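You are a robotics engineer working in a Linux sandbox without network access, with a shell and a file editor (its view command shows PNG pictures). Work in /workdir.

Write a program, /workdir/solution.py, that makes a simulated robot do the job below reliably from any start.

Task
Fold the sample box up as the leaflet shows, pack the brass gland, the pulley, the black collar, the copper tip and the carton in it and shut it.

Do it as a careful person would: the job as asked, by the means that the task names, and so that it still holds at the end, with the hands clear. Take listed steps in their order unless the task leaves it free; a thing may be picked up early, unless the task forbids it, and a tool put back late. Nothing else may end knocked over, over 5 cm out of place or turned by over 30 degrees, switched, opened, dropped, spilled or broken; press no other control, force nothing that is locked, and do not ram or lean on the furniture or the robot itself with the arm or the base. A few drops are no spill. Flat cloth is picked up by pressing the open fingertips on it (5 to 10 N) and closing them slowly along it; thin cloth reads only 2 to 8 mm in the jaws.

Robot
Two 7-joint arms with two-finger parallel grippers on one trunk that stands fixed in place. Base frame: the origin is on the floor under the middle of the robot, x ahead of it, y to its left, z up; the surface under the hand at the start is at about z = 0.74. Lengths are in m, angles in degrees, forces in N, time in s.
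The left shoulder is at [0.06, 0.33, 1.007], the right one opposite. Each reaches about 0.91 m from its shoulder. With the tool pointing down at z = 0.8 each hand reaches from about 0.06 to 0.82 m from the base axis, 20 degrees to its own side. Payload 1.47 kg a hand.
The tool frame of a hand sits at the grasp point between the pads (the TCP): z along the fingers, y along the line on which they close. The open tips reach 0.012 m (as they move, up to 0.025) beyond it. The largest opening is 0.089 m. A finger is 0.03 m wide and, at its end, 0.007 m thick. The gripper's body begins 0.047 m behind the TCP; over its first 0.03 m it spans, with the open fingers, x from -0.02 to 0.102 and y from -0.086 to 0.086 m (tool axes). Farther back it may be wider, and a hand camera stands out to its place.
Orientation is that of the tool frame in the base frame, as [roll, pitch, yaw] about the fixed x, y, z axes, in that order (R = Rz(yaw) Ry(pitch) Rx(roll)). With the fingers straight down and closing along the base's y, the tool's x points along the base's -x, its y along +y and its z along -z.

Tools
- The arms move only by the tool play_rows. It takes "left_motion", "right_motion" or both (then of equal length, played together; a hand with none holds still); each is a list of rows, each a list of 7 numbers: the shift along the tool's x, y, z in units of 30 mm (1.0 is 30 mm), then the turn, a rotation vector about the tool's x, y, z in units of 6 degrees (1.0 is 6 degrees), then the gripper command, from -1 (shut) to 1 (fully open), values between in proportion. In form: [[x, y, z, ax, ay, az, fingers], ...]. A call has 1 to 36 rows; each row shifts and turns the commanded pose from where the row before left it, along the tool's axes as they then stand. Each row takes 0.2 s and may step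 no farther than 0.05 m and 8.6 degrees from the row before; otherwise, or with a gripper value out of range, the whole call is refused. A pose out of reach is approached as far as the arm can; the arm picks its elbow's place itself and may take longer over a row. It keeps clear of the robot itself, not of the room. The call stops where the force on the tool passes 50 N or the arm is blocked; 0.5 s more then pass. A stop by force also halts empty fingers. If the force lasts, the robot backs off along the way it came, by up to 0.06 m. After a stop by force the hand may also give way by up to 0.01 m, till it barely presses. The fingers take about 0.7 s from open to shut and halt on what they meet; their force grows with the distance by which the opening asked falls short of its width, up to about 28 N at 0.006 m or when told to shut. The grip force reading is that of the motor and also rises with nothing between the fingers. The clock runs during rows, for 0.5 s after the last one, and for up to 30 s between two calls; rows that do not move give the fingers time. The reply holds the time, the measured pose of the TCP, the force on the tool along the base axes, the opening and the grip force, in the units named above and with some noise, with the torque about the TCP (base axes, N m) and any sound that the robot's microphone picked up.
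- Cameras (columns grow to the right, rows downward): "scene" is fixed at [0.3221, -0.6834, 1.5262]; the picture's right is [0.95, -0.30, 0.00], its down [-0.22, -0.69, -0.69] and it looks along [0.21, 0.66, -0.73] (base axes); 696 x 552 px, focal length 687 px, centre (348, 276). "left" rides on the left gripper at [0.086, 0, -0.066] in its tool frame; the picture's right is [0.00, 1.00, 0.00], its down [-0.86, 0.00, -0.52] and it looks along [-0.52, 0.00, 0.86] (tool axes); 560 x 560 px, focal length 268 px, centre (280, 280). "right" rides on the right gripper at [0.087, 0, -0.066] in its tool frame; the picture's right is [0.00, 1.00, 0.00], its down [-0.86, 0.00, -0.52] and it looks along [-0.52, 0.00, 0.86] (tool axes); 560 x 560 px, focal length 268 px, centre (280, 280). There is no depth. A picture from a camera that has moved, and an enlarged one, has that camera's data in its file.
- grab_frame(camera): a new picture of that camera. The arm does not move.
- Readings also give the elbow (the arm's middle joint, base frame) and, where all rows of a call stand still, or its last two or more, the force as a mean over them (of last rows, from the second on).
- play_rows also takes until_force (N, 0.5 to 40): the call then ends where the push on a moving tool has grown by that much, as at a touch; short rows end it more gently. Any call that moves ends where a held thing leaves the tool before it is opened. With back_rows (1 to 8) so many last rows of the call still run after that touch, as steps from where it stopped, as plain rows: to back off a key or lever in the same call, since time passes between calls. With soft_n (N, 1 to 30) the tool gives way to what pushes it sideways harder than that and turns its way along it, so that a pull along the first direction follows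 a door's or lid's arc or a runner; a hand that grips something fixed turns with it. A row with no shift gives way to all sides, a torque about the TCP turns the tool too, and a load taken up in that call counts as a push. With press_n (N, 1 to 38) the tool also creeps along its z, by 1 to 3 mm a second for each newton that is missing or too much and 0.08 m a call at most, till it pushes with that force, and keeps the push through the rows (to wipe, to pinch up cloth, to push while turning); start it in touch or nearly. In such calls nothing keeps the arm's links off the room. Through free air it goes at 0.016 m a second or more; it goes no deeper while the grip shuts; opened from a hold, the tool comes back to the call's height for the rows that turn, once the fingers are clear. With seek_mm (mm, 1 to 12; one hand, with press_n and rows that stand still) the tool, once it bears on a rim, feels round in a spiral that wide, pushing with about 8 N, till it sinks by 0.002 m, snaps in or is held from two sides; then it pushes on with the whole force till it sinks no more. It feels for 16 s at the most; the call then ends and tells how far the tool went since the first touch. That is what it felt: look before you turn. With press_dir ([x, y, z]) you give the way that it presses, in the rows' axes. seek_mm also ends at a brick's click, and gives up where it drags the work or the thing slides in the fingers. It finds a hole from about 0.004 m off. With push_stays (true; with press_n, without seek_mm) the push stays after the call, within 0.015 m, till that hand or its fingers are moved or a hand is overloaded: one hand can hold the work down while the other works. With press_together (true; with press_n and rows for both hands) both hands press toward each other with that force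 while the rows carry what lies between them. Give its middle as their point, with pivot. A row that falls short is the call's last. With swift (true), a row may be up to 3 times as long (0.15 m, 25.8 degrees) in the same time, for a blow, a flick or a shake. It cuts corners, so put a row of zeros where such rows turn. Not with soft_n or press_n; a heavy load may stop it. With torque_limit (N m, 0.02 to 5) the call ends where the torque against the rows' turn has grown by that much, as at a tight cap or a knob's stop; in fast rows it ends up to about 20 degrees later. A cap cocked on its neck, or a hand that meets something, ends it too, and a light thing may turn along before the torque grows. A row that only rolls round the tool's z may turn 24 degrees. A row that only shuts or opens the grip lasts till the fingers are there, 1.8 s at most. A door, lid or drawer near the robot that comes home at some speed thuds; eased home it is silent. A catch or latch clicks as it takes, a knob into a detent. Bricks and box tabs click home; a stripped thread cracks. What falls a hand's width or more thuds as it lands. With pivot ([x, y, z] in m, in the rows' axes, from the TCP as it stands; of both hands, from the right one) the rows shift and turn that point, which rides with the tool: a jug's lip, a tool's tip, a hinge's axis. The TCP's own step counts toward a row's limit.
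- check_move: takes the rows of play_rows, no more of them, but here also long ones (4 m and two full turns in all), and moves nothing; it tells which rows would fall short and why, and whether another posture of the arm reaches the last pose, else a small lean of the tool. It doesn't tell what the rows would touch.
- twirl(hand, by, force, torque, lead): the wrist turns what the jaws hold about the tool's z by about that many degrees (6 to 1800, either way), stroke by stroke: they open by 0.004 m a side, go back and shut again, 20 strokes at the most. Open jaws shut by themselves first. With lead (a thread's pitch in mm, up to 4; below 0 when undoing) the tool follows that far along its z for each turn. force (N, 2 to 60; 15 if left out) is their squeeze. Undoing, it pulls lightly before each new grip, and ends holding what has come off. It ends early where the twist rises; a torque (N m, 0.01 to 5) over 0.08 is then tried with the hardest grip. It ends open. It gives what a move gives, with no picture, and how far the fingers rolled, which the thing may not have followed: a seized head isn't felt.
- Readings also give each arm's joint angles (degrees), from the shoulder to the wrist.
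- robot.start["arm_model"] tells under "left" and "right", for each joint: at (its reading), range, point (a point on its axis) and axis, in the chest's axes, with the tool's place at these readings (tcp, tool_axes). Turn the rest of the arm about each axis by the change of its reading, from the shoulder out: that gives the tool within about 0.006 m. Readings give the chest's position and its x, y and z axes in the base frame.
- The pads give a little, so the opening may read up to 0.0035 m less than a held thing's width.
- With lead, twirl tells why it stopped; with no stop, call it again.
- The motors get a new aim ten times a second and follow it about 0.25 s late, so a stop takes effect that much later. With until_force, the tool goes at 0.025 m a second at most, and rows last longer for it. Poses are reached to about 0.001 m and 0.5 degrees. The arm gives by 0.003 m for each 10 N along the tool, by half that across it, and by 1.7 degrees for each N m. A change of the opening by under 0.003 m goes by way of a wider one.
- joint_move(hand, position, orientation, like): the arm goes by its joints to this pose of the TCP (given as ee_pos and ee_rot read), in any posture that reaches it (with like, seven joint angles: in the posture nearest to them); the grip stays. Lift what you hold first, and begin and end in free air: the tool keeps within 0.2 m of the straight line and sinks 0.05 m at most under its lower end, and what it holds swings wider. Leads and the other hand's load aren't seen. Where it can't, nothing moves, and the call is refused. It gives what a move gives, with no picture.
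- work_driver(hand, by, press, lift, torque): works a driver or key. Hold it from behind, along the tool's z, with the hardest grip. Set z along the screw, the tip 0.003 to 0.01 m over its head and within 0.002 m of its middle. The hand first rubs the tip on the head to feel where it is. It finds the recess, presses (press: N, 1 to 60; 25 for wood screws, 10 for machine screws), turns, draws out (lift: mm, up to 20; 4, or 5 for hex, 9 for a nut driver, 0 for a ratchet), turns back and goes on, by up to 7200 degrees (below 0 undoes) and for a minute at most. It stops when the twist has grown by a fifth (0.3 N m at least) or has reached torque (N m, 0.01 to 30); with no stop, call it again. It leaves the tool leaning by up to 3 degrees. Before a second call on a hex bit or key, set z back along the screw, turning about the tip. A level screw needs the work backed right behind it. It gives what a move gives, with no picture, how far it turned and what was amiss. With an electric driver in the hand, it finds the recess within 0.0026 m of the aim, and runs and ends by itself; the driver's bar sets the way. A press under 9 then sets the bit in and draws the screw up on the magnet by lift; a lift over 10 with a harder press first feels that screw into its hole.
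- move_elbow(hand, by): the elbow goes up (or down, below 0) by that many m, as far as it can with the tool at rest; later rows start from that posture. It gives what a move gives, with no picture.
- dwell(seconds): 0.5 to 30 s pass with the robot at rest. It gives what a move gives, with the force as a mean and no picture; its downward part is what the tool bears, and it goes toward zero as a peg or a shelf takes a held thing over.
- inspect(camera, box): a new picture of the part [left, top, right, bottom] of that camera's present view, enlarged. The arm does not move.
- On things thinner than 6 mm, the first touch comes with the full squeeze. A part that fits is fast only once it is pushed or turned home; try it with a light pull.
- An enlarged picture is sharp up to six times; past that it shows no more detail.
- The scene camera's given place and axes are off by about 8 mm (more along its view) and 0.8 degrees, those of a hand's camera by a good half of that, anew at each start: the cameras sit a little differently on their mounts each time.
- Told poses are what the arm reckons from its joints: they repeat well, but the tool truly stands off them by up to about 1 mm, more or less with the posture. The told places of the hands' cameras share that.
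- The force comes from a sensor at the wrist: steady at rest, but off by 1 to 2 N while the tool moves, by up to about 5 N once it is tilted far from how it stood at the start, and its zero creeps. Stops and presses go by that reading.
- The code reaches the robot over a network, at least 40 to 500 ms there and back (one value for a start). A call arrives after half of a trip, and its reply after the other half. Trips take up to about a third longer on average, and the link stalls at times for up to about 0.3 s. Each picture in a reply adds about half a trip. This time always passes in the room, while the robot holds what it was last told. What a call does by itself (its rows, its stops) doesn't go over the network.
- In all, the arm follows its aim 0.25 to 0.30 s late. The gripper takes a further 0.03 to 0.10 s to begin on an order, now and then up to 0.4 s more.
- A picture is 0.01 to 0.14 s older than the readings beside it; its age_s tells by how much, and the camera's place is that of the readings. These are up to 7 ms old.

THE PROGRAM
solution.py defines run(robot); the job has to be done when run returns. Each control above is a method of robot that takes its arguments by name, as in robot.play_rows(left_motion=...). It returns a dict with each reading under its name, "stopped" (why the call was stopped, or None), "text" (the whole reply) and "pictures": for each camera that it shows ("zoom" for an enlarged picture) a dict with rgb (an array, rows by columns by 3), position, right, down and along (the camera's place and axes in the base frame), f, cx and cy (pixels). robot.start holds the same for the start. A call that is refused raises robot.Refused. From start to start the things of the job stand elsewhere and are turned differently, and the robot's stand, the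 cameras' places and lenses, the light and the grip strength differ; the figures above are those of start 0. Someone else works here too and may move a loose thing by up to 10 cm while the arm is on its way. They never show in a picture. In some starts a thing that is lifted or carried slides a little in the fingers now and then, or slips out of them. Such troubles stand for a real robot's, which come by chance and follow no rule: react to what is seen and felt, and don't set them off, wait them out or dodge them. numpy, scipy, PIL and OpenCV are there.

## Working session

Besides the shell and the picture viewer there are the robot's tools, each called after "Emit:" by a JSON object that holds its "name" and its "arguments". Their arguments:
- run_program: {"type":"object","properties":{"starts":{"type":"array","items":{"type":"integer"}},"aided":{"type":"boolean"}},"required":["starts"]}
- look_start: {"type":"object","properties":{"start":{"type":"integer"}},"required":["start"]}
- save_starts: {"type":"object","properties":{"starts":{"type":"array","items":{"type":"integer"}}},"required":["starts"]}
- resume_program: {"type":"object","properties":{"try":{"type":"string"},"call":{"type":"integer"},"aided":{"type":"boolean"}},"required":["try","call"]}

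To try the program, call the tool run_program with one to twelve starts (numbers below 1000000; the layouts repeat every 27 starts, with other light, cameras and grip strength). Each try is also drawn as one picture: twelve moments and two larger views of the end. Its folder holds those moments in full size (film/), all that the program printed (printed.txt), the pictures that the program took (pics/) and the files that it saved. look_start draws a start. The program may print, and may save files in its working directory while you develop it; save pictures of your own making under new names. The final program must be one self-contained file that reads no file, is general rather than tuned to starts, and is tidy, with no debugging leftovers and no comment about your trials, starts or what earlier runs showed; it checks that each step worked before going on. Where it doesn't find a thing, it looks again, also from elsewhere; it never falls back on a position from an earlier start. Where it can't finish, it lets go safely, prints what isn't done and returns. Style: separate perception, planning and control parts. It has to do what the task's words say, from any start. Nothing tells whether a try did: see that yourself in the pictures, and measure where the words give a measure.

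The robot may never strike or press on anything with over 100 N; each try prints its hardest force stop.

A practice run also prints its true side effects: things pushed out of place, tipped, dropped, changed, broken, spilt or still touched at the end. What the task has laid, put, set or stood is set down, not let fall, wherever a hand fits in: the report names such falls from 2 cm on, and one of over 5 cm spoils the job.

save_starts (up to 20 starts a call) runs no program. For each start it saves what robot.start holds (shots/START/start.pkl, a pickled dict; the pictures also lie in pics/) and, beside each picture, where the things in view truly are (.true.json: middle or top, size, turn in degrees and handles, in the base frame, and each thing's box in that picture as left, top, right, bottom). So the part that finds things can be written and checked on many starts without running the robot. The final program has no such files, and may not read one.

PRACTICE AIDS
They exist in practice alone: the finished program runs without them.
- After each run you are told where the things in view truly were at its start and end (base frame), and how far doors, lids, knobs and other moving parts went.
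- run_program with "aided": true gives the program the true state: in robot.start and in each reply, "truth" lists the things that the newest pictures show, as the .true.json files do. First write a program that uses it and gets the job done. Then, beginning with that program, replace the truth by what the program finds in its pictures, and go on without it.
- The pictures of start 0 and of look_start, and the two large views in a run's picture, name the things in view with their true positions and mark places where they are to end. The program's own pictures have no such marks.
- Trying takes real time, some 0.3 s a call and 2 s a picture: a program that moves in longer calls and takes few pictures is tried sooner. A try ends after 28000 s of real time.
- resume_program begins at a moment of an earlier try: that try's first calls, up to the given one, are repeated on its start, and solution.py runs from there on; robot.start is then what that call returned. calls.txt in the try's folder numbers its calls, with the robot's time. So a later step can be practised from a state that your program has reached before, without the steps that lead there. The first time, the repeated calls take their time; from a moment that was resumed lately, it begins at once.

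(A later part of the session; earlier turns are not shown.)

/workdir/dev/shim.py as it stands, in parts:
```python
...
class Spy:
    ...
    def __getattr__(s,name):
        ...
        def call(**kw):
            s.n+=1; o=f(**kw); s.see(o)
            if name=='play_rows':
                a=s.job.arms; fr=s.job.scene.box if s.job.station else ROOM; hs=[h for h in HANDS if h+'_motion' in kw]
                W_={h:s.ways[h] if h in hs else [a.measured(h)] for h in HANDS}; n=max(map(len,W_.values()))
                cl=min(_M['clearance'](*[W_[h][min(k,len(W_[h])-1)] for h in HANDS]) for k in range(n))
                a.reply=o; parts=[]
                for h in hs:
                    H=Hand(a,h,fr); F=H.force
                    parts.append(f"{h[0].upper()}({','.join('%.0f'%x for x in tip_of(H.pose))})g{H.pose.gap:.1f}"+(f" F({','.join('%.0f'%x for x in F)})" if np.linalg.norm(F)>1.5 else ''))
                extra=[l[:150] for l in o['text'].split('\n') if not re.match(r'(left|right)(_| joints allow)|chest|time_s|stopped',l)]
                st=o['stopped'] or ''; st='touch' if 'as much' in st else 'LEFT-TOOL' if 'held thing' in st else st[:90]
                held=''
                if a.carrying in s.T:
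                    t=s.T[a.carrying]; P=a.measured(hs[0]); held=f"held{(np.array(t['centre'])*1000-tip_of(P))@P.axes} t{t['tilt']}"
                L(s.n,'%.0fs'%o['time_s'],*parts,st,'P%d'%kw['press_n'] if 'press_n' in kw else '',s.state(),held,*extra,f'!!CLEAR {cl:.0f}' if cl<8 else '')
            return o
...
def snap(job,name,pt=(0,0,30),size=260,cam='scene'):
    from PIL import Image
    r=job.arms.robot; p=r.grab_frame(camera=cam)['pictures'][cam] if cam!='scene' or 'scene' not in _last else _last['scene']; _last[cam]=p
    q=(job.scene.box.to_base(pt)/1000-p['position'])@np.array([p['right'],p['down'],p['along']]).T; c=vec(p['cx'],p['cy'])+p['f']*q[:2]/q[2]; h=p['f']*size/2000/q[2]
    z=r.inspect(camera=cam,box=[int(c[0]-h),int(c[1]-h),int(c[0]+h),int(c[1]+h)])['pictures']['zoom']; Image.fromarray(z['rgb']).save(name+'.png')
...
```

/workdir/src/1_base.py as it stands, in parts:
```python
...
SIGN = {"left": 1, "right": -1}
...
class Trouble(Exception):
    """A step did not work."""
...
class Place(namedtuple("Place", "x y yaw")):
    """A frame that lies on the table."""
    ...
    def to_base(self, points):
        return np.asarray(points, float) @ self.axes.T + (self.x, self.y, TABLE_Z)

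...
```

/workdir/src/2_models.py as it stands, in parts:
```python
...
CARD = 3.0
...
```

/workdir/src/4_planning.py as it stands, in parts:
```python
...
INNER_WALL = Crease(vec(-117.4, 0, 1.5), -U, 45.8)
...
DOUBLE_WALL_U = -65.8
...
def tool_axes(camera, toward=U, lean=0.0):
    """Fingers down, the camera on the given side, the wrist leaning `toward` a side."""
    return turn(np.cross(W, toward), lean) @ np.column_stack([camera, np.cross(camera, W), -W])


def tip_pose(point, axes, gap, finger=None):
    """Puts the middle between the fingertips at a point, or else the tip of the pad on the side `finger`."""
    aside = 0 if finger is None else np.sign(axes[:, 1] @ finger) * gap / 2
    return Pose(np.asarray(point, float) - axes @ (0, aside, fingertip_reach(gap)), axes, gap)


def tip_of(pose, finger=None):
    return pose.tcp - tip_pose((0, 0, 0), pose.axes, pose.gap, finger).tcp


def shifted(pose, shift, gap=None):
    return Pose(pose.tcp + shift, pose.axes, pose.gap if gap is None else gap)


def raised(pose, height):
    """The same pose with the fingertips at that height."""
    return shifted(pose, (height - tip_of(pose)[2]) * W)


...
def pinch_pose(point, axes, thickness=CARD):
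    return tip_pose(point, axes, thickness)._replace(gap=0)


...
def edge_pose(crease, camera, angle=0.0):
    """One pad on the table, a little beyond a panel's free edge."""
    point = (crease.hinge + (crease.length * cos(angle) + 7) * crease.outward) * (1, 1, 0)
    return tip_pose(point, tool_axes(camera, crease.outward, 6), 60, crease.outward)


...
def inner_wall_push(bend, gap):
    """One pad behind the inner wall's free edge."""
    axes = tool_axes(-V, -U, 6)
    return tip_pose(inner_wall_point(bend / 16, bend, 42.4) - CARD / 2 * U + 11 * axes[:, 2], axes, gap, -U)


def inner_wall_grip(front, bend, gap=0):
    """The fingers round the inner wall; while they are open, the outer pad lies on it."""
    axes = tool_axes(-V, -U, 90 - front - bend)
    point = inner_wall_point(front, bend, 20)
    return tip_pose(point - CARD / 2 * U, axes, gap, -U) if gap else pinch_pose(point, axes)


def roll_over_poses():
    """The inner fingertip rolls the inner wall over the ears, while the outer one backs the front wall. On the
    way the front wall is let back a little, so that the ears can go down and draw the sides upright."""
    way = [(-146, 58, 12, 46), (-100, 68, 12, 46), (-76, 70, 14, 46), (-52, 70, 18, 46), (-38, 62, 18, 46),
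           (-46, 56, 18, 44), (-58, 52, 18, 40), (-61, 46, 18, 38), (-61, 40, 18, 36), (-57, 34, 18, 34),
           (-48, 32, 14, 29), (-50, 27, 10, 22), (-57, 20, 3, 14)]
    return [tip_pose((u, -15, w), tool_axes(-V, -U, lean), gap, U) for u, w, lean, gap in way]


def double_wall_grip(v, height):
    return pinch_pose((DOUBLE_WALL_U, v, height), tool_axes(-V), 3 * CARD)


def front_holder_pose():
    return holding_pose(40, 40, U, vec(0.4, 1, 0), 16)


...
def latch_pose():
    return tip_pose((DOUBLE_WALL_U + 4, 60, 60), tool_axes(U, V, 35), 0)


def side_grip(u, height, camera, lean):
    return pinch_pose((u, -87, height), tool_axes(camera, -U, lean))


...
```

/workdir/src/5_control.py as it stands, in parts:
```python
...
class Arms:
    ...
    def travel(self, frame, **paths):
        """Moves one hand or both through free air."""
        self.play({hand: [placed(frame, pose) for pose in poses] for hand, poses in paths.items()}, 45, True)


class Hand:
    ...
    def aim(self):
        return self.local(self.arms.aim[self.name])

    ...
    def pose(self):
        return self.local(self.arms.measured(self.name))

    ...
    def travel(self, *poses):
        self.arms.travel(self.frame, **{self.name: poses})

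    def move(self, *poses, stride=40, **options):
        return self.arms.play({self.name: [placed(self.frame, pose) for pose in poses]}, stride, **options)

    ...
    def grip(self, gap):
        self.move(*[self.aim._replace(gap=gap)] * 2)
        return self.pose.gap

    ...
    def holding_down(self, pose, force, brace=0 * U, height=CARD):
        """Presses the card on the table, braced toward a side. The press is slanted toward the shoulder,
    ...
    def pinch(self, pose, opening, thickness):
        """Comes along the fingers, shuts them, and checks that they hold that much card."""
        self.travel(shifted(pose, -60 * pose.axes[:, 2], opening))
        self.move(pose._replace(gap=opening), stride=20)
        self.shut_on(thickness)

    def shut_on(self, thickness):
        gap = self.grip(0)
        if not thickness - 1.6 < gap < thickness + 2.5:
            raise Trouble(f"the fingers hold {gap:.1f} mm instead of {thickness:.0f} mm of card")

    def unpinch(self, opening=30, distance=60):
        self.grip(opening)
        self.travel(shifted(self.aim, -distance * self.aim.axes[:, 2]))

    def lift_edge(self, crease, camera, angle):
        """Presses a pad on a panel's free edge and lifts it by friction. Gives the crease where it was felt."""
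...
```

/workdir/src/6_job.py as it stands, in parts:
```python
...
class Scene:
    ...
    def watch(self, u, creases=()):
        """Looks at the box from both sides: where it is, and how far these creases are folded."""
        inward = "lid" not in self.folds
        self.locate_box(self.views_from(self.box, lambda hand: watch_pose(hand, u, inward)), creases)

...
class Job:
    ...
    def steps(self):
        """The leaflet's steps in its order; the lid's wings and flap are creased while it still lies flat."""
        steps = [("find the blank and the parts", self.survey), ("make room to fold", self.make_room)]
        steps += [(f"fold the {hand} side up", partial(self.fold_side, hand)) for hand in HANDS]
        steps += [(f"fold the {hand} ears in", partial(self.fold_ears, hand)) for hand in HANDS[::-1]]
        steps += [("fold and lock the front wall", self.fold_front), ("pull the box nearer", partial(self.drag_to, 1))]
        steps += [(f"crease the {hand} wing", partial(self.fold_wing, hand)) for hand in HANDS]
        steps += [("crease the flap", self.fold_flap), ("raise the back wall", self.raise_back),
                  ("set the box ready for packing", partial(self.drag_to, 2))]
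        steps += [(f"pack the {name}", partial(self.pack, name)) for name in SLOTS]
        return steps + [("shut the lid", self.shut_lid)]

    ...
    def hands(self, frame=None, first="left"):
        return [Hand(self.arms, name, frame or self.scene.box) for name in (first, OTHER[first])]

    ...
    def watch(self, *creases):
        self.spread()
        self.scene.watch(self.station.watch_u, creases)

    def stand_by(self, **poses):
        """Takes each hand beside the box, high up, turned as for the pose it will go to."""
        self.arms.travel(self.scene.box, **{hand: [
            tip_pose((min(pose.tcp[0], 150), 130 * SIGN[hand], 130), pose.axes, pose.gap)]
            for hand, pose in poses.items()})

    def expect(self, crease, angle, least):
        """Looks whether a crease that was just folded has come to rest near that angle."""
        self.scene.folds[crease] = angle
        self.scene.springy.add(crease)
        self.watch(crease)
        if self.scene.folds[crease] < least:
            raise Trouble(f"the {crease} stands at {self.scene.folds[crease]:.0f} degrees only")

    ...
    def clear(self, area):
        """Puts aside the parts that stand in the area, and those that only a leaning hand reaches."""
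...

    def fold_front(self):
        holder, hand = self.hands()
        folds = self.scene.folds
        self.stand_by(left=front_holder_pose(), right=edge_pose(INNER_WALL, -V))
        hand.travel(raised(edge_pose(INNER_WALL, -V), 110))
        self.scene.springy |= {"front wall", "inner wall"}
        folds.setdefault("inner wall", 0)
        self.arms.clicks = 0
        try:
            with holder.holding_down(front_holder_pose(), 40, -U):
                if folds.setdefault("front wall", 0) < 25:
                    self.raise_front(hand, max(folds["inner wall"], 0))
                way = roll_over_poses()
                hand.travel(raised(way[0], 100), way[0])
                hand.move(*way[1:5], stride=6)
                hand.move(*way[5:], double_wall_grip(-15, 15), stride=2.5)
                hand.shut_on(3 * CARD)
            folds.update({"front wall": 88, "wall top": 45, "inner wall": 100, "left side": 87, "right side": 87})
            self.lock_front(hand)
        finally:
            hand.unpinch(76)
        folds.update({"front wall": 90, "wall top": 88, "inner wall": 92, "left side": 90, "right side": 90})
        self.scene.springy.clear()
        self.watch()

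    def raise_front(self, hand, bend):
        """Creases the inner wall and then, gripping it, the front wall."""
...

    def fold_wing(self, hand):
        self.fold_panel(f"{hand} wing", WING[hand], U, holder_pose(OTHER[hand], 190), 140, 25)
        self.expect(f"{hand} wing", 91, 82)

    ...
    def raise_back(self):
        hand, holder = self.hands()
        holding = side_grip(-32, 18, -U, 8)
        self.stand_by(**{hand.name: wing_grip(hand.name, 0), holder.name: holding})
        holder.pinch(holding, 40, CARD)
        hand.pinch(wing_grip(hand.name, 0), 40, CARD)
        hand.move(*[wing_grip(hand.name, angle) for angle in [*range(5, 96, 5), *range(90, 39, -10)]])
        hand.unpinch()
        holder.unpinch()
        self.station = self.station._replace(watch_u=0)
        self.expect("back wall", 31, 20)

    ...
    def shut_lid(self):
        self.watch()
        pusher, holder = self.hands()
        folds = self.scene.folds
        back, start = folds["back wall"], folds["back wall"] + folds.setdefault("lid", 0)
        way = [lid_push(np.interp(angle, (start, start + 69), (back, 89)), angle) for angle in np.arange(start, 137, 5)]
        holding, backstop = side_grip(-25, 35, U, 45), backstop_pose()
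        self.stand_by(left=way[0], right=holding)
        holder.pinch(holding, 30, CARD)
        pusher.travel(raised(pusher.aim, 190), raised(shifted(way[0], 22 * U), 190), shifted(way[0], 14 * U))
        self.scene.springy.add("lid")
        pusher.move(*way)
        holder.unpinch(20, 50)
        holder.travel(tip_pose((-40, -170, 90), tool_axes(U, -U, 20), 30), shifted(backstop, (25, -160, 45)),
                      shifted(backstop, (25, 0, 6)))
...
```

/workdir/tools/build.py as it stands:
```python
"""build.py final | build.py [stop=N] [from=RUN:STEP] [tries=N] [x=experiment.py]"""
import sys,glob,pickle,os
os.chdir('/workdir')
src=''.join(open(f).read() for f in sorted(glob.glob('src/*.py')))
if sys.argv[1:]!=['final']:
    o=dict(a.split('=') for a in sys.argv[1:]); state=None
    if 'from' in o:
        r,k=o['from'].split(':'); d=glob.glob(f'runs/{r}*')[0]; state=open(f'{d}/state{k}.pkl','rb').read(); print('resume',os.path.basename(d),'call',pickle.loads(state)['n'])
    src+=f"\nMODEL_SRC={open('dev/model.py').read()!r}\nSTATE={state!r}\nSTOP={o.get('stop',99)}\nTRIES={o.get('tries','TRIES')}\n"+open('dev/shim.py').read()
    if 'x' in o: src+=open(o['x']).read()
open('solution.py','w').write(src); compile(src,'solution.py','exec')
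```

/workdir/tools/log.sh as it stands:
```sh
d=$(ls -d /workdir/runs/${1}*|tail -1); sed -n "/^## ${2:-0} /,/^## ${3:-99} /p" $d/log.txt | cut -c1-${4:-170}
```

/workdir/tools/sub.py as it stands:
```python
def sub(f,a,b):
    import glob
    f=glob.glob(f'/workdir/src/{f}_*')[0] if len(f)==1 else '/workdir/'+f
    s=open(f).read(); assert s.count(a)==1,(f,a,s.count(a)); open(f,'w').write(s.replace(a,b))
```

```bash
cd /workdir; sh tools/log.sh 059_start1 6 99 175 | head -48; echo; sh tools/log.sh 056 6 7 175 | head -50
```

```text
## 6 fold and lock the front wall (resume at call 129)
130 261s L(42,130,130)g0.0 R(-143,-130,129)g59.7    box(1,1;0.2)  
131 263s R(-141,0,110)g59.7    box(1,1;0.2)  
132 265s L(40,40,8)g0.0    box(1,1;0.2)  
133 268s L(36,42,3)g0.0 F(10,-2,28)  P32  box(-0,1;0.2)  
134 269s R(-141,-1,36)g59.7    box(-1,1;0.2)  
135 272s R(-141,-1,4)g60.1 touch   box(-1,1;0.2)  
136 273s R(-141,-1,4)g59.7    box(-1,1;0.2)  
137 275s R(-135,-0,4)g60.1 F(-1,-1,1) touch   box(-1,1;0.2)  
138 277s R(-134,-0,3)g62.8 F(-14,-3,7)  P13  box(-1,1;0.2)  
139 279s R(-133,-1,13)g62.4 F(-13,-1,1)  P13 iw=5 wt=5 box(-1,1;0.2)  
140 280s R(-128,-0,24)g62.8 F(-15,-3,3)  P13 iw=13 wt=13 box(-1,1;0.4)  
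141 282s R(-119,-1,37)g62.4 F(-13,-4,7)  P13 iw=31 wt=17 box(-1,1;0.4)  
142 284s R(-105,-0,45)g61.2 F(-5,-3,6)  P13 iw=56 box(-1,1;0.4)  
143 285s R(-141,-1,43)g60.1   iw=25 wt=4 box(-1,1;0.4)  
144 287s R(-136,-15,14)g59.7    box(-1,1;0.4)  
145 289s R(-100,-15,43)g51.1 F(-5,1,2)   iw=61 wt=16 fw=8 box(-1,1;0.4)  
146 291s R(-124,-14,30)g3.1 F(-7,0,3)   iw=76 wt=10 fw=0 box(-1,1;0.4)  
147 292s R(-124,-14,30)g3.1 F(-7,0,3)    box(-1,1;0.4)  
148 298s R(-109,-14,61)g4.7 F(-8,-3,7)   iw=48 wt=7 fw=37 box(-1,1;0.4)  
149 301s R(-111,-14,62)g30.0   iw=41 wt=5 box(-1,1;0.4)  
150 302s R(-109,-15,100)g30.0    box(-1,1;0.4)  
151 304s R(-169,-15,53)g46.0    box(-1,1;0.4)  
152 309s R(-60,-15,55)g46.4 F(-2,-1,3)   iw=61 wt=9 fw=92 rfe=99 box(-1,1;0.4)  
153 316s R(-63,-14,26)g17.5 F(-6,-6,24)   wt=29 iw=126 fw=90 rfe=90 ls=86 lfe=90 rs=86 box(-2,2;0.4)  
154 317s R(-65,-14,23)g13.3 F(-7,-5,19)   wt=43 box(-2,2;0.4)  
155 320s R(-67,-14,30)g76.0   iw=70 fw=51 wt=23 rfe=88 ls=77 lfe=88 rs=76 box(-2,2;0.4)  
156 321s R(-66,-15,83)g76.0    box(-2,2;0.4)  
PRINT fold and lock the front wall: the fingers hold 13.3 mm instead of 9 mm of card
157 323s L(17,47,137)g0.0    box(-13,4;1.2)  
158 324s R(-65,-15,150)g76.0    box(-13,4;1.1)  
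159 327s L(17,123,137)g0.0 R(-65,-130,149)g76.0    box(-13,4;1.2)  
160 333s L(30,150,128)g88.5 R(30,-149,124)g84.6    box(-13,4;1.2)  
   FIT True n317 a0.88 [496.7   0.4   0.6] {'left side': 79, 'right side': 77, 'inner wall': 101, 'front wall': 60}  box(0,-0;0.4)
163 340s L(43,130,130)g0.0 R(-142,-130,131)g60.1    box(0,-0;0.4)  
164 342s R(-141,-0,110)g60.1    box(0,-0;0.4)  
165 344s L(40,40,9)g0.0    box(0,-0;0.4)  
166 347s L(36,41,3)g0.0 F(9,-3,29)  P32  box(-1,1;0.6)  
167 348s R(-169,-15,53)g46.0    box(-2,1;0.4)  
168 353s R(-60,-15,58)g46.8 F(-3,-2,7)   iw=80 wt=28 fw=58 rfe=96 lfe=95 box(-2,1;0.4)  
169 359s R(-60,-14,30)g28.1 F(-1,0,1) LEFT-TOOL  iw=90 wt=31 fw=54 rfe=113 ls=87 lfe=115 rs=87 box(-2,1;0.4)  
170 361s R(-63,-14,25)g30.4 F(-3,-4,20)   iw=92 fw=56 ls=90 rs=90 box(-3,1;0.4)  
171 362s R(-63,-14,24)g31.2 F(-3,-3,19)    box(-3,1;0.4)  
172 365s R(-64,-14,35)g78.4 F(-1,-1,3)   fw=36 wt=28 rfe=92 ls=77 lfe=95 rs=77 box(-3,1;0.4)  
173 366s R(-67,-15,83)g76.0   iw=70 wt=23 fw=40 box(-3,1;0.4)  
PRINT fold and lock the front wall: the fingers hold 31.2 mm instead of 9 mm of card
174 368s L(18,48,138)g0.0    box(-14,4;1.3)  
175 370s R(-66,-15,149)g76.0    box(-14,4;1.2)  

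## 6 fold and lock the front wall (resume at call 140)
141 251s L(43,130,130)g0.0 R(-142,-130,130)g60.1   lbe=93 ls=76 rfe=94 lfe=93 rs=76 box(1,-1;-0.2)  
142 253s R(-141,0,110)g60.1    box(1,-1;-0.2)  
143 255s L(40,40,9)g0.0   rbe=93 box(1,-1;-0.4)  
144 257s L(37,41,3)g0.0 F(9,-2,29)  P32  box(1,-1;-0.4)  
145 259s R(-141,-1,36)g60.1    box(-0,-1;-0.2)  
146 261s R(-141,0,4)g60.1 touch   box(-1,-0;0.3)  
147 262s R(-140,0,4)g60.5 F(-1,0,2)    box(-1,-0;0.3)  
148 264s R(-137,-0,4)g60.1 touch   box(-1,-0;0.3)  
149 266s R(-133,0,3)g62.3 F(-12,-0,4)  P13  box(-1,-0;0.3)  
150 267s R(-132,-0,13)g62.3 F(-13,-1,1)  P13 iw=5 wt=5 box(-1,-0;0.3)  
151 269s R(-127,-0,25)g62.6 F(-14,-2,3)  P13 iw=13 wt=13 box(-0,-0;0.3)  
152 270s R(-118,-0,37)g62.3 F(-11,-3,7)  P13 iw=30 wt=18 box(-0,-0;0.3)  
153 272s R(-104,-0,45)g61.2 F(-6,-3,6)  P13 iw=56 box(-0,-0;0.3)  
154 273s R(-139,-1,43)g60.1   iw=25 wt=5 box(-0,-0;0.3)  
155 274s R(-138,-15,14)g60.1    box(-0,-0;0.3)  
156 276s R(-101,-14,43)g50.0 F(-3,0,1)   iw=57 wt=17 fw=9 box(-1,-0;0.3)  
157 278s R(-124,-14,30)g3.2 F(-4,1,2)   iw=69 wt=13 fw=2 box(-1,-0;0.3)  
158 279s R(-124,-14,30)g3.2 F(-4,1,2)    box(-1,-0;0.3)  
159 285s R(-109,-14,61)g3.2 F(-8,-3,7)   iw=38 wt=8 fw=41 box(-1,-0;0.5)  
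160 287s R(-109,-14,61)g29.9   iw=36 wt=6 fw=36 box(-1,-0;0.5)  
161 288s R(-110,-15,99)g29.9    box(-1,-0;0.5)  
162 290s R(-169,-15,53)g46.4    box(-1,-0;0.5)  
163 294s R(-60,-15,55)g46.4 F(-2,1,2)   wt=12 iw=56 fw=93 rfe=104 lfe=104 box(-1,-0;0.5)  
164 301s R(-63,-15,23)g15.1 F(-4,-6,18)   wt=38 iw=125 fw=90 rfe=90 ls=87 lfe=90 rs=87 box(-1,-0;0.5)  
165 303s R(-67,-15,20)g9.4 F(-6,-4,14)   wt=56 iw=123 box(-1,-0;0.5)  
166 304s L(35,42,4)g0.0 F(-1,1,5)   wt=59 iw=121 box(-0,-0;0.2)  
167 306s L(35,41,85)g0.0    box(-0,-0;0.3)  
168 307s L(-66,60,62)g0.0    box(0,1;0.3)  
169 310s L(-71,61,51)g0.0 F(3,-2,33)  P30 wt=61 iw=119 box(0,1;0.3 tilt1)  
170 311s R(-66,-14,19)g9.4 F(-3,-1,11)    box(0,1;0.3 tilt1)  
171 313s R(-65,-14,19)g10.4   wt=70 iw=108 box(0,1;0.3)  
172 314s R(-65,-14,19)g9.4 F(-1,0,1)   wt=73 box(0,1;0.4 tilt1)  
173 315s R(-66,-14,19)g10.4   wt=86 iw=94 ls=89 rs=89 box(0,1;0.6 tilt2)  heard: click, click 
174 317s L(-66,61,61)g0.0    box(0,1;0.4)  
175 318s L(-66,60,86)g0.0    box(-1,1;0.4)  
176 319s R(-65,-13,28)g76.0    box(-1,1;0.4)  
177 321s R(-66,-15,83)g76.0    box(-1,1;0.4)  
178 323s L(-66,115,136)g0.0 R(-66,-130,135)g76.0    box(-1,1;0.4)  
179 328s L(30,149,128)g87.5 R(30,-150,126)g85.3    box(-1,1;0.4)  
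   FIT True n489 a1.00 [479.9  20.7  -0.9] {}  box(0,-1;-0.1)
## 7 pull the box nearer (resume at call 181)
```

```bash
cd /workdir && for s in 0 2 3; do echo == $s; sh tools/log.sh 059_start$s 6 99 200 | sed -n '4,5p;19,29p'; done; for s in 0 1 2 3; do sh tools/log.sh 059_start$s 0 6 150 | grep -E 'table|CLEAR|PRINT|FIT|^## [126]' | cut -c1-140; done
```

```text
== 0
129 252s L(40,40,9)g0.0    box(1,-0;0.1)  
130 254s L(38,41,3)g0.0 F(7,-2,33)  P32  box(1,-0;0.1)  
144 277s R(-123,-13,31)g3.2 F(-4,-1,2)    box(0,-0;0.1)  
145 283s R(-109,-14,62)g3.2 F(-6,-2,5)   iw=36 wt=11 fw=40 box(0,-0;0.1)  
146 285s R(-109,-14,62)g30.0   iw=34 wt=9 fw=35 box(0,-0;0.1)  
147 286s R(-110,-16,98)g30.0    box(0,-0;0.1)  
148 288s R(-169,-15,53)g46.0    box(0,-0;0.1)  
149 293s R(-61,-15,55)g46.0 F(-2,-1,3)   wt=15 iw=50 fw=95 ls=73 rfe=108 lfe=106 box(0,-0;0.2)  
150 300s R(-55,-12,47)g24.4 F(-2,1,4) stopped in row 31 (right hand): the force on the tool passed its limit at 50 N (the readin  wt=13 iw=90 fw=92 ls=84 rfe=106 rs=84 box(1,1;0.0)  stops so far: 1, t
151 303s R(-56,-12,56)g75.6   iw=49 wt=8 ls=77 fw=54 rfe=94 lfe=94 rs=76 box(2,1;0.0)  stops so far: 1, the hardest at 50 N 
152 304s R(-58,-13,113)g75.6   fw=51 box(2,1;0.1)  stops so far: 1, the hardest at 50 N 
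PRINT fold and lock the front wall: stopped in row 31 (right hand): the force on the tool passed its limit at 50 N (the readings are from after the stop); the commanded pose is now the measured one
153 306s L(29,41,161)g0.0    box(2,1;0.1)  stops so far: 1, the hardest at 50 N 
== 2
161 296s L(40,39,8)g0.0    box(-0,1;0.1)  
162 298s L(38,41,3)g0.0 F(6,-3,33)  P32  box(-0,1;0.1)  
176 320s R(-123,-14,30)g2.9 F(-3,2,1)    box(-0,1;0.3)  
177 327s R(-107,-14,61)g3.2 F(-4,0,4)   iw=33 wt=8 fw=44 box(-0,1;0.3)  
178 329s R(-107,-14,61)g30.1   fw=37 box(-0,1;0.3)  
179 330s R(-110,-15,99)g30.1    box(-0,1;0.3)  
180 332s R(-168,-15,53)g46.1    box(-0,1;0.3)  
181 336s R(-59,-15,55)g46.4 F(-1,0,1)   wt=14 iw=51 fw=95 rfe=107 lfe=108 rs=74 box(-0,1;0.5)  
182 343s R(-54,-13,51)g14.4 F(-4,-2,10) stopped in row 30 (right hand): the force on the tool passed its limit at 52 N (the readin  wt=17 iw=80 fw=93 ls=82 rfe=113 lfe=110 rs=83 box(6,2;0.2)  stops so
183 346s R(-56,-13,64)g75.6   iw=43 wt=6 ls=77 fw=52 rfe=94 lfe=94 rs=76 box(6,2;0.2)  stops so far: 1, the hardest at 52 N 
184 347s R(-64,-14,114)g75.6    box(6,2;0.1)  stops so far: 1, the hardest at 52 N 
PRINT fold and lock the front wall: stopped in row 30 (right hand): the force on the tool passed its limit at 52 N (the readings are from after the stop); the commanded pose is now the measured one
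185 349s L(28,45,163)g0.0    box(5,1;0.4)  stops so far: 1, the hardest at 52 N 
== 3
138 277s L(40,40,9)g0.0    box(-0,0;0.4)  
139 280s L(37,42,3)g0.0 F(10,-2,30)  P32  box(-1,0;0.4)  
153 303s R(-126,-14,31)g3.2 F(-6,-1,6)    box(-2,0;0.6)  
154 310s R(-111,-13,61)g4.7 F(-7,-1,5)   iw=50 fw=36 box(-2,0;0.6)  
155 312s R(-110,-13,61)g29.9   iw=42 wt=6 fw=34 box(-2,0;0.6)  
156 313s R(-111,-14,100)g29.9    box(-2,0;0.6)  
157 316s R(-167,-15,53)g46.4    box(-3,0;0.6)  
158 320s R(-60,-16,55)g46.4 F(-2,0,1)   iw=63 wt=10 fw=92 rfe=102 lfe=96 box(-3,0;0.7)  
159 327s R(-63,-16,27)g22.0 F(-6,-7,22)   wt=26 iw=120 fw=90 rfe=90 ls=85 lfe=90 rs=85 box(-3,0;0.6)  
160 329s R(-67,-16,22)g15.1 F(-7,-5,15)   wt=40 iw=124 ls=87 rs=87 box(-3,0;0.6)  
161 332s R(-67,-16,29)g76.0   iw=70 fw=51 wt=20 rfe=88 ls=77 lfe=88 rs=76 box(-3,0;0.6)  
162 333s R(-66,-16,83)g76.0    box(-3,0;0.6)  
PRINT fold and lock the front wall: the fingers hold 15.1 mm instead of 9 mm of card
   table [ 284.  956. -544.  740.] stations [array([464., 190.,   0.]), array([370., 190.,   0.]), array([370., 170.,   0.])] obst [(array([
## 1 make room to fold (resume at call 10)
   FIT True n341 a0.97 [446.4 136.3   6.3] {}  box(2,-0;-0.2)
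   FIT True n348 a0.99 [465.9 184.9  -0.2] {}  box(1,0;0.2)
   FIT True n754 a0.85 [465.9 185.5  -0.2] {}  box(1,-0;0.2)
## 2 fold the left side up (resume at call 42)
   FIT True n337 a0.98 [465.3 184.9  -0.3] {'left side': 76}  box(1,0;0.2)
   FIT True n348 a0.96 [465.1 185.1   0. ] {'left side': 76, 'right side': 76}  box(1,-0;-0.0)
   FIT True n314 a0.96 [464.7 185.3  -0.1] {'left side': 76, 'right side': 74}  box(1,-0;0.1)
   FIT True n281 a0.92 [463.8 184.4  -0.1] {'left side': 71, 'right side': 74}  box(1,-0;0.1)
## 6 fold and lock the front wall (resume at call 126)
   table [ 328. 1004. -740.  548.] stations [array([508.,   0.,   0.]), array([390.,  10.,   0.]), array([403.,  10.,   0.])] obst [(array([
## 1 make room to fold (resume at call 10)
   FIT True n359 a0.66 [ 508.5 -100.5    0.3] {}  box(1,2;-0.1)
   FIT True n364 a0.65 [510.5  -4.8  -0.2] {}  box(2,1;0.0)
   FIT True n601 a0.64 [511.3  -5.   -0.2] {}  box(1,1;0.1)
## 2 fold the left side up (resume at call 45)
   FIT True n322 a0.93 [510.9  -4.8  -0.4] {'left side': 78}  box(1,1;0.3)
   FIT True n343 a0.93 [510.7  -3.9  -0.2] {'left side': 77, 'right side': 77}  box(0,-0;0.0)
   FIT True n313 a0.92 [510.7  -3.4  -0.1] {'left side': 78, 'right side': 75}  box(0,0;0.1)
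   FIT True n277 a0.90 [510.4  -3.5  -0.2] {'left side': 77, 'right side': 75}  box(1,1;0.2)
## 6 fold and lock the front wall (resume at call 129)
   table [ 232.  908. -644.  644.] stations [array([440.,  60.,   0.]), array([370.,  60.,   0.]), array([370.,  60.,   0.])] obst [(array([
## 1 make room to fold (resume at call 10)
PRINT make room to fold: the black collar is not in the fingers
   FIT True n385 a0.97 [516.2  11.9  17.1] {}  box(1,1;0.1)
   FIT True n368 a0.93 [455.9  50.9   5.6] {}  box(0,1;0.0)
   FIT True n367 a0.88 [446.4  58.    1.9] {}  box(1,-0;-0.1)
   FIT True n767 a0.70 [446.8  58.6   1.9] {}  box(0,-1;-0.1)
## 2 fold the left side up (resume at call 74)
   FIT True n334 a0.98 [446.7  57.4   1.9] {'left side': 77}  box(-1,1;-0.0)
   FIT True n357 a0.97 [446.5  57.5   2. ] {'left side': 77, 'right side': 76}  box(-0,1;0.2)
   FIT True n318 a0.95 [446.3  57.6   1.8] {'left side': 77, 'right side': 73}  box(-0,0;0.1)
   FIT True n284 a0.91 [445.4  56.8   1.9] {'left side': 75, 'right side': 73}  box(-0,1;-0.1)
## 6 fold and lock the front wall (resume at call 158)
   table [ 332. 1008. -648.  644.] stations [array([512.,  60.,   0.]), array([410.,  60.,   0.]), array([407.,  60.,   0.])] obst [(array([
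## 1 make room to fold (resume at call 10)
   FIT True n305 a0.93 [570.5 -10.5  45.9] {}  box(1,1;-0.0)
   FIT True n364 a0.95 [524.7  41.7  10.6] {}  box(1,1;0.0)
   FIT True n369 a0.94 [516.2  58.9   1.7] {}  box(1,1;0.3)
   FIT True n735 a0.65 [517.4  59.4   1.4] {}  box(-0,1;0.6)
## 2 fold the left side up (resume at call 51)
   FIT True n326 a0.92 [517.   58.9   1.3] {'left side': 77}  box(-0,0;0.5)
   FIT True n348 a0.94 [516.5  60.9   1.6] {'left side': 77, 'right side': 76}  box(-0,0;0.4)
   FIT True n318 a0.91 [515.4  61.    1.4] {'left side': 77, 'right side': 74}  box(-0,0;0.4)
   FIT True n283 a0.91 [515.   60.8   1.4] {'left side': 77, 'right side': 73}  box(-0,0;0.6)
## 6 fold and lock the front wall (resume at call 135)
```

```bash
cd /workdir && python3 - <<'E'
exec(open('/workdir/tools/sub.py').read())
s=open('src/4_planning.py').read()
a=s.index('def roll_over_poses'); b=s.index('def double_wall_grip')
s=s[:a]+'''def roll_over_poses():
    """The inner fingertip rolls the inner wall over the ears, while the outer one backs the front wall."""
    way = [(-146, 58, 12, 46), (-100, 66, 20, 48), (-72, 67, 30, 50), (-50, 66, 30, 50), (-33, 62, 28, 46),
           (-33, 54, 20, 42), (-35, 43, 14, 38), (-40, 33, 10, 32), (-46, 26, 6, 26), (-51, 21, 3, 20)]
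    return [tip_pose((u, -15, w), tool_axes(-V, -U, lean), gap, U) for u, w, lean, gap in way]


'''+s[b:]
open('src/4_planning.py','w').write(s)
sub('4','''def side_grip(u, height, camera, lean):
    return pinch_pose((u, -87, height), tool_axes(camera, -U, lean))''','''def side_grip(hand, u, height, camera, lean):
    """The fingers on the side wall, which they hold upright; the wrist leans toward the lid."""
    return pinch_pose((u, 86.8 * SIGN[hand], height), tool_axes(camera, U, lean))''')
sub('6','side_grip(-32, 18, -U, 8)','side_grip(holder.name, -32, 18, -U, -8)')
sub('6','side_grip(-25, 35, U, 45)','side_grip(holder.name, -25, 35, U, -45)')
s=open('src/6_job.py').read()
a=s.index('    def fold_front(self):'); b=s.index('    def fold_wing(self')
s=s[:a]+'''    def raise_front(self):
        """Creases the inner wall and then, gripping it, the front wall."""
        holder, hand = self.hands()
        folds = self.scene.folds
        self.stand_by(left=front_holder_pose(), right=edge_pose(INNER_WALL, -V))
        hand.travel(raised(edge_pose(INNER_WALL, -V), 110))
        self.scene.springy |= {"front wall", "inner wall"}
        folds.update({name: max(folds.get(name, 0), 0) for name in ("front wall", "inner wall")})
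        with holder.holding_down(front_holder_pose(), 40, -U):
            if folds["inner wall"] < 15:
                hand.lift_edge(INNER_WALL, -V, folds["inner wall"])
            else:
                hand.travel(raised(shifted(inner_wall_push(24, 60), -14 * U), 80))
            hand.move(shifted(inner_wall_push(24, 60), -8 * U))
            hand.move(*[inner_wall_push(angle, 60 if angle < 60 else 50) for angle in range(24, 81, 8)])
            hand.move(*[inner_wall_grip(6, 78, gap) for gap in (40, 28, 16, 6, 0)])
            hand.shut_on(CARD)
            arc = [(6, 78), (20, 72), (40, 60), (60, 48), (74, 38), (84, 28)]
            hand.move(*[inner_wall_grip(*angles) for angles in arc + [(70, 34), (46, 38)]], stride=6)
            hand.unpinch(30, 40)
        folds.update({"wall top": 7, "inner wall": 36})
        self.expect("front wall", 36, 15)

    def lock_front(self):
        """With one side held upright, the front wall stops at its edge and leaves the other side free to follow."""
        holder, hand = self.hands()
        holding, way, folds = side_grip(holder.name, 25, 22, U, 15), roll_over_poses(), self.scene.folds
        self.stand_by(left=holding, right=way[0])
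        hand.travel(raised(way[0], 110))
        holder.pinch(holding, 46, CARD)
        self.arms.clicks = 0
        try:
            hand.travel(way[0])
            hand.move(*way[1:5], stride=6)
            folds.update({"front wall": 50, "wall top": 22, "inner wall": 70})
            hand.move(*way[5:], double_wall_grip(-15, 17), stride=2.5)
            if not 2.5 * CARD < hand.grip(0) < 6 * CARD:
                raise Trouble("the inner wall has not come down")
            holder.unpinch()
            self.press_tabs_home()
        finally:
            hand.unpinch(76)
        folds.update({"front wall": 90, "wall top": 88, "inner wall": 92, "left side": 90, "right side": 90})
        self.scene.springy.clear()
        self.watch()

    def press_tabs_home(self):
        """While one hand pinches the double wall and eases off, the other presses on its top."""
        frame = self.scene.box
        outer_face = tip_of(self.hands()[1].pose, -U)[0]
        self.scene.box = Place(*frame.to_base((outer_face - DOUBLE_WALL_U + 1.5 * CARD) * U)[:2], frame.yaw)
        presser, hand = self.hands()
        with presser.holding_down(latch_pose(), 35, height=48):
            for gap in (10, 9.6, 10.4, 9.2, 11) * 3:
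                hand.move(*[hand.aim._replace(gap=max(gap, hand.pose.gap))] * 4)
                if self.arms.clicks >= 2:
                    return
                hand.grip(0)
        raise Trouble("the tabs do not click into their slots")

'''+s[b:]
s=s.replace('''        steps += [("fold and lock the front wall", self.fold_front), ("pull the box nearer", partial(self.drag_to, 1))]
''','''        steps += [("raise the front wall", self.raise_front), ("lock the front wall", self.lock_front),
                  ("pull the box nearer", partial(self.drag_to, 1))]
''')
open('src/6_job.py','w').write(s)
sub('dev/shim.py',"if not re.match(r'(left|right)(_| joints allow)|chest|time_s|stopped',l)]","if not re.match(r'(left|right)(_| joints allow)|chest|time_s|stop',l)]")
E
python3 tools/build.py from=059_start2:6 tries=1 stop=9
```

```text
resume 059_start2 call 158
```

Emit:
{"name": "resume_program", "arguments": {"try": "059_start2", "call": 158, "aided": true}}

```text
start 2: the program ran to its end; ended at 383 s after 46 calls; force stops 0; side effects: none; picture: runs/060_start2/film.png
truly, at the start (base frame, m): sample box middle [0.517, 0.013, 0.741], turned -73.0 degrees; brass gland middle [0.287, 0.233, 0.753], turned -8.0 degrees; sample box inside top [0.518, 0.013, 0.743], turned -73.0 degrees; pulley middle [0.32, 0.313, 0.75], turned 102.0 degrees; black collar middle [0.419, 0.203, 0.749], turned -40.0 degrees; copper tip middle [0.546, -0.398, 0.755], turned -26.0 degrees; carton middle [0.326, -0.368, 0.751], turned 86.0 degrees; sample box right front ear middle [0.459, -0.119, 0.741], turned to -0.0 degrees (shut 90.0, open 0.0); sample box left side middle [0.484, 0.117, 0.741], turned to 0.0 degrees (shut 90.0, open 0.0); sample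 box left front ear middle [0.394, 0.089, 0.741], turned to -0.0 degrees (shut 90.0, open 0.0); sample box right side middle [0.549, -0.092, 0.741], turned to 0.0 degrees (shut 90.0, open 0.0); sample box inner wall middle [0.38, -0.029, 0.741], turned to 0.0 degrees (shut 90.0, open 0.0); sample box wall top middle [0.404, -0.022, 0.741], turned to -0.0 degrees (shut 90.0, open 0.0); sample box front wall middle [0.429, -0.014, 0.741], turned to -0.0 degrees (shut 90.0, open 0.0); sample box left back ear middle [0.572, 0.144, 0.741], turned to 0.0 degrees (shut 90.0, open 0.0); sample box right back ear middle [0.636, -0.065, 0.741], turned to 0.0 degrees (shut 90.0, open 0.0)
truly, at the end (base frame, m): sample box middle [0.447, 0.054, 0.742], turned -87.0 degrees; brass gland middle [0.282, 0.406, 0.753], turned -8.0 degrees; sample box inside top [0.449, 0.054, 0.743], turned -87.0 degrees; pulley middle [0.32, 0.313, 0.75], turned 102.0 degrees; black collar middle [0.421, 0.296, 0.749], turned -36.0 degrees; copper tip middle [0.546, -0.398, 0.755], turned -26.0 degrees; carton middle [0.326, -0.368, 0.751], turned 86.0 degrees; sample box right side middle [0.452, -0.037, 0.764], turned to 76.1 degrees (shut 90.0, open 0.0); sample box left side middle [0.442, 0.146, 0.764], turned to 76.9 degrees (shut 90.0, open 0.0); sample box right back ear middle [0.514, -0.009, 0.769], turned to 93.6 degrees (shut 90.0, open 0.0); sample box left back ear middle [0.508, 0.124, 0.769], turned to 93.3 degrees (shut 90.0, open 0.0); sample box right front ear middle [0.387, -0.013, 0.77], turned to 93.8 degrees (shut 90.0, open 0.0); sample box left front ear middle [0.38, 0.115, 0.77], turned to 93.8 degrees (shut 90.0, open 0.0); sample box inner wall middle [0.348,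 0.049, 0.804], turned to 37.9 degrees (shut 90.0, open 0.0); sample box left lid wing middle [0.623, 0.163, 0.742], turned to 0.1 degrees (shut 90.0, open 0.0); sample box back wall middle [0.539, 0.059, 0.742], turned to -0.1 degrees (shut 90.0, open 0.0)
truly, parts that move: sample box right front ear turns from 90 (shut) to 0 (open) degrees: -0 at the start, -23.9 to 172 on the way, 93.8 at the end; sample box left side turns from 90 (shut) to 0 (open) degrees: 0 at the start, -0.1 to 145.4 on the way, 76.9 at the end; sample box left front ear turns from 90 (shut) to 0 (open) degrees: -0 at the start, -23.6 to 172 on the way, 93.8 at the end; sample box right side turns from 90 (shut) to 0 (open) degrees: 0 at the start, -0.1 to 145.6 on the way, 76.1 at the end; sample box inner wall turns from 90 (shut) to 0 (open) degrees: 0 at the start, 0 to 71.1 on the way, 37.9 at the end; sample box wall top turns from 90 (shut) to 0 (open) degrees: -0 at the start, -0 to 19.9 on the way, 7.3 at the end; sample box front wall turns from 90 (shut) to 0 (open) degrees: -0 at the start, -0.2 to 91.1 on the way, 50.7 at the end; sample box left back ear turns from 90 (shut) to 0 (open) degrees: 0 at the start, -23.5 to 172 on the way, 93.3 at the end
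lock the front wall: the inner wall has not come down
FAILED at 7 lock the front wall
```

```bash
cd /workdir && sh tools/log.sh 060 6 99 170 | sed -n '19,70p'
```

```text
176 321s R(-123,-14,30)g2.9 F(-3,1,2)    box(-0,1;0.1)  
177 327s R(-108,-14,61)g3.2 F(-6,-1,5)   iw=34 wt=9 fw=43 box(-0,1;0.3)  
178 329s R(-107,-14,61)g30.1   wt=7 fw=36 box(-0,1;0.3)  
179 330s R(-110,-15,99)g30.1    box(-0,1;0.3)  
180 332s L(37,41,5)g0.0    box(-0,1;0.1)  
181 333s L(38,41,86)g0.0    box(-0,0;0.1)  
182 335s L(38,124,135)g0.0 R(-110,-130,135)g30.1    box(-0,0;0.2)  
183 340s L(30,150,127)g87.7 R(30,-150,127)g88.0    box(-0,0;0.3)  
   FIT True n285 a0.92 [445.3  56.6   2.2] {'left side': 75, 'right side': 74, 'front wall': 33, 'inner wall': 35}  box(-0,0;-0.1)
## 7 lock the front wall (resume at call 185)
186 347s L(32,130,129)g0.0 R(-173,-130,129)g46.1    box(-0,0;-0.2)  
187 349s R(-168,-15,110)g46.1    box(-0,0;-0.2)  
188 350s L(41,86,82)g46.1    box(-0,0;-0.2)  
189 352s L(25,87,23)g46.1    box(-0,0;-0.2)  
190 353s L(25,86,22)g3.2 F(0,-1,2)   ls=90 box(1,-1;0.0)  
191 355s R(-167,-15,54)g46.1    box(1,-1;0.5)  
192 360s R(-54,-14,52)g47.5 F(-1,-0,3)   wt=15 iw=55 fw=91 rfe=99 rs=74 box(2,-1;0.9)  
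193 364s R(-61,-11,25)g34.0 F(-0,-0,2) LEFT-TOOL  iw=62 fw=87 rfe=90 rs=77 box(2,-1;1.0)  
194 366s R(-66,-12,22)g33.7 F(-0,1,10)   iw=71 fw=82 rfe=87 box(2,-1;0.8)  
195 367s R(-66,-12,22)g33.7 F(-0,1,10)    box(2,-1;0.8)  
196 369s R(-66,-11,31)g79.2 F(-4,-0,3)   fw=91 iw=57 rfe=95 lfe=102 box(6,0;1.8)  
197 371s R(-66,-16,84)g76.0   iw=38 wt=7 fw=51 lfe=94 box(2,-1;0.6)  
PRINT lock the front wall: the inner wall has not come down
198 372s L(25,86,22)g16.7   ls=80 box(2,-1;0.6)  
199 374s L(25,87,151)g16.7   ls=77 box(2,-3;0.8)  
200 375s R(-67,-15,150)g76.0    box(2,-3;0.8)  
201 377s L(25,130,151)g16.7 R(-67,-130,150)g76.0    box(2,-3;0.8)  
202 383s L(29,151,128)g87.7 R(30,-149,126)g85.1    box(2,-3;0.8)  
   FIT True n275 a0.83 [446.8  53.8   2.9] {'left side': 78, 'right side': 77, 'front wall': 39, 'inner wall': 59}  box(0,0;0.1)
PRINT FAILED at 7 lock the front wall
```

```bash
cd /workdir && python3 - <<'E'
exec(open('/workdir/tools/sub.py').read())
sub('4','''(-72, 67, 30, 50), (-50, 66, 30, 50), (-33, 62, 28, 46),
           (-33, 54, 20, 42), (-35, 43, 14, 38), (-40, 33, 10, 32), (-46, 26, 6, 26), (-51, 21, 3, 20)]''','''(-72, 67, 30, 50), (-52, 66, 30, 46), (-42, 61, 30, 36),
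           (-41, 53, 22, 32), (-42, 44, 12, 29), (-45, 35, 8, 25), (-49, 26, 5, 21), (-53, 21, 3, 17)]''')
E
python3 tools/build.py from=060_start2:7 tries=1 stop=9
```

```text
resume 060_start2 call 185
```

Emit:
{"name": "resume_program", "arguments": {"try": "060_start2", "call": 185, "aided": true}}

```text
start 2: the program ran to its end; ended at 381 s after 18 calls; force stops 0; side effects: none; picture: runs/061_start2/film.png
truly, at the start (base frame, m): sample box middle [0.517, 0.013, 0.741], turned -73.0 degrees; brass gland middle [0.287, 0.233, 0.753], turned -8.0 degrees; sample box inside top [0.518, 0.013, 0.743], turned -73.0 degrees; pulley middle [0.32, 0.313, 0.75], turned 102.0 degrees; black collar middle [0.419, 0.203, 0.749], turned -40.0 degrees; copper tip middle [0.546, -0.398, 0.755], turned -26.0 degrees; carton middle [0.326, -0.368, 0.751], turned 86.0 degrees; sample box right front ear middle [0.459, -0.119, 0.741], turned to -0.0 degrees (shut 90.0, open 0.0); sample box left side middle [0.484, 0.117, 0.741], turned to 0.0 degrees (shut 90.0, open 0.0); sample box left front ear middle [0.394, 0.089, 0.741], turned to -0.0 degrees (shut 90.0, open 0.0); sample box right side middle [0.549, -0.092, 0.741], turned to 0.0 degrees (shut 90.0, open 0.0); sample box inner wall middle [0.38, -0.029, 0.741], turned to 0.0 degrees (shut 90.0, open 0.0); sample box wall top middle [0.404, -0.022, 0.741], turned to -0.0 degrees (shut 90.0, open 0.0); sample box front wall middle [0.429, -0.014, 0.741], turned to -0.0 degrees (shut 90.0, open 0.0); sample box left back ear middle [0.572, 0.144, 0.741], turned to 0.0 degrees (shut 90.0, open 0.0); sample box right back ear middle [0.636, -0.065, 0.741], turned to 0.0 degrees (shut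 90.0, open 0.0)
truly, at the end (base frame, m): sample box middle [0.445, 0.055, 0.742], turned -88.0 degrees; brass gland middle [0.282, 0.406, 0.753], turned -8.0 degrees; sample box inside top [0.447, 0.055, 0.743], turned -88.0 degrees; pulley middle [0.32, 0.313, 0.75], turned 102.0 degrees; black collar middle [0.421, 0.296, 0.749], turned -36.0 degrees; copper tip middle [0.546, -0.398, 0.755], turned -26.0 degrees; carton middle [0.326, -0.368, 0.751], turned 86.0 degrees; sample box right side middle [0.449, -0.037, 0.764], turned to 76.1 degrees (shut 90.0, open 0.0); sample box left side middle [0.441, 0.146, 0.764], turned to 76.9 degrees (shut 90.0, open 0.0); sample box right back ear middle [0.512, -0.01, 0.769], turned to 93.6 degrees (shut 90.0, open 0.0); sample box left back ear middle [0.507, 0.124, 0.769], turned to 93.3 degrees (shut 90.0, open 0.0); sample box right front ear middle [0.384, -0.012, 0.77], turned to 93.8 degrees (shut 90.0, open 0.0); sample box left front ear middle [0.379, 0.116, 0.77], turned to 93.8 degrees (shut 90.0, open 0.0); sample box inner wall middle [0.346, 0.051, 0.804], turned to 39.0 degrees (shut 90.0, open 0.0); sample box right lid wing middle [0.63, -0.036, 0.742], turned to 0.1 degrees (shut 90.0, open 0.0); sample box back wall middle [0.537, 0.059, 0.742], turned to -0.0 degrees (shut 90.0, open 0.0)
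truly, parts that move: sample box right front ear turns from 90 (shut) to 0 (open) degrees: -0 at the start, -0 to 98.9 on the way, 93.8 at the end; sample box left side turns from 90 (shut) to 0 (open) degrees: 0 at the start, 0 to 89.8 on the way, 76.9 at the end; sample box left front ear turns from 90 (shut) to 0 (open) degrees: -0 at the start, -0 to 97.2 on the way, 93.8 at the end; sample box right side turns from 90 (shut) to 0 (open) degrees: 0 at the start, 0 to 76.8 on the way, 76.1 at the end; sample box inner wall turns from 90 (shut) to 0 (open) degrees: 0 at the start, 0 to 70.3 on the way, 39 at the end; sample box wall top turns from 90 (shut) to 0 (open) degrees: -0 at the start, -0 to 19.9 on the way, 7.2 at the end; sample box front wall turns from 90 (shut) to 0 (open) degrees: -0 at the start, -0.2 to 90.9 on the way, 50.3 at the end; sample box left back ear turns from 90 (shut) to 0 (open) degrees: 0 at the start, 0 to 93.4 on the way, 93.3 at the end
lock the front wall: the inner wall has not come down
FAILED at 7 lock the front wall
```

```bash
cd /workdir && sh tools/log.sh 061 7 99 170 | sed -n '6,60p'
```

```text
190 353s L(25,87,22)g2.9   ls=90 box(-0,0;-0.2)  
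191 354s R(-169,-15,53)g46.1    box(-0,0;-0.2)  
192 359s R(-58,-15,53)g36.7 F(-2,-0,3)   wt=15 iw=54 fw=91 rfe=99 rs=74 box(2,0;0.6)  
193 364s R(-64,-12,22)g33.7 F(-1,2,9)   wt=13 iw=70 fw=85 rfe=94 rs=76 box(1,-1;0.6)  
194 365s R(-64,-12,22)g33.7 F(-1,2,9)    box(1,-1;0.6)  
195 368s R(-64,-12,33)g79.6 F(-3,-1,3)   iw=63 fw=91 lfe=97 box(2,0;0.7)  
196 369s R(-65,-16,85)g76.3   iw=39 wt=7 fw=51 lfe=94 box(-0,0;-0.2)  
PRINT lock the front wall: the inner wall has not come down
197 371s L(25,86,22)g16.7   ls=80 box(-0,-1;-0.2)  
198 372s L(24,87,150)g16.7   ls=77 rbe=94 box(-0,-2;-0.1)  
199 374s R(-65,-16,150)g76.0    box(-0,-2;-0.1)  
200 375s L(25,130,150)g16.7 R(-65,-130,150)g76.0    box(-0,-2;-0.1)  
201 381s L(30,150,128)g87.7 R(30,-149,126)g85.1    box(-0,-2;-0.1)  
   FIT True n281 a0.92 [444.9  54.1   2.3] {'left side': 78, 'right side': 77, 'front wall': 46, 'inner wall': 32}  box(0,1;-0.2)
PRINT FAILED at 7 lock the front wall
```

```bash
cd /workdir && cat > dev/x3.py <<'E'
def experiment(job):
    holder, hand = job.hands()
    holding, way, folds = side_grip(holder.name, 25, 22, U, 15), roll_over_poses(), job.scene.folds
    job.stand_by(left=holding, right=way[0])
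    hand.travel(raised(way[0], 110))
    holder.pinch(holding, 46, CARD)
    hand.travel(way[0])
    for k,p in enumerate(way[1:]):
        hand.move(p,stride=4)
        if k in (1,3,4,5): snap(job,f's{k}',(-60,-15,50),200)
E
python3 tools/build.py from=060_start2:7 x=dev/x3.py
```

```text
resume 060_start2 call 185
```

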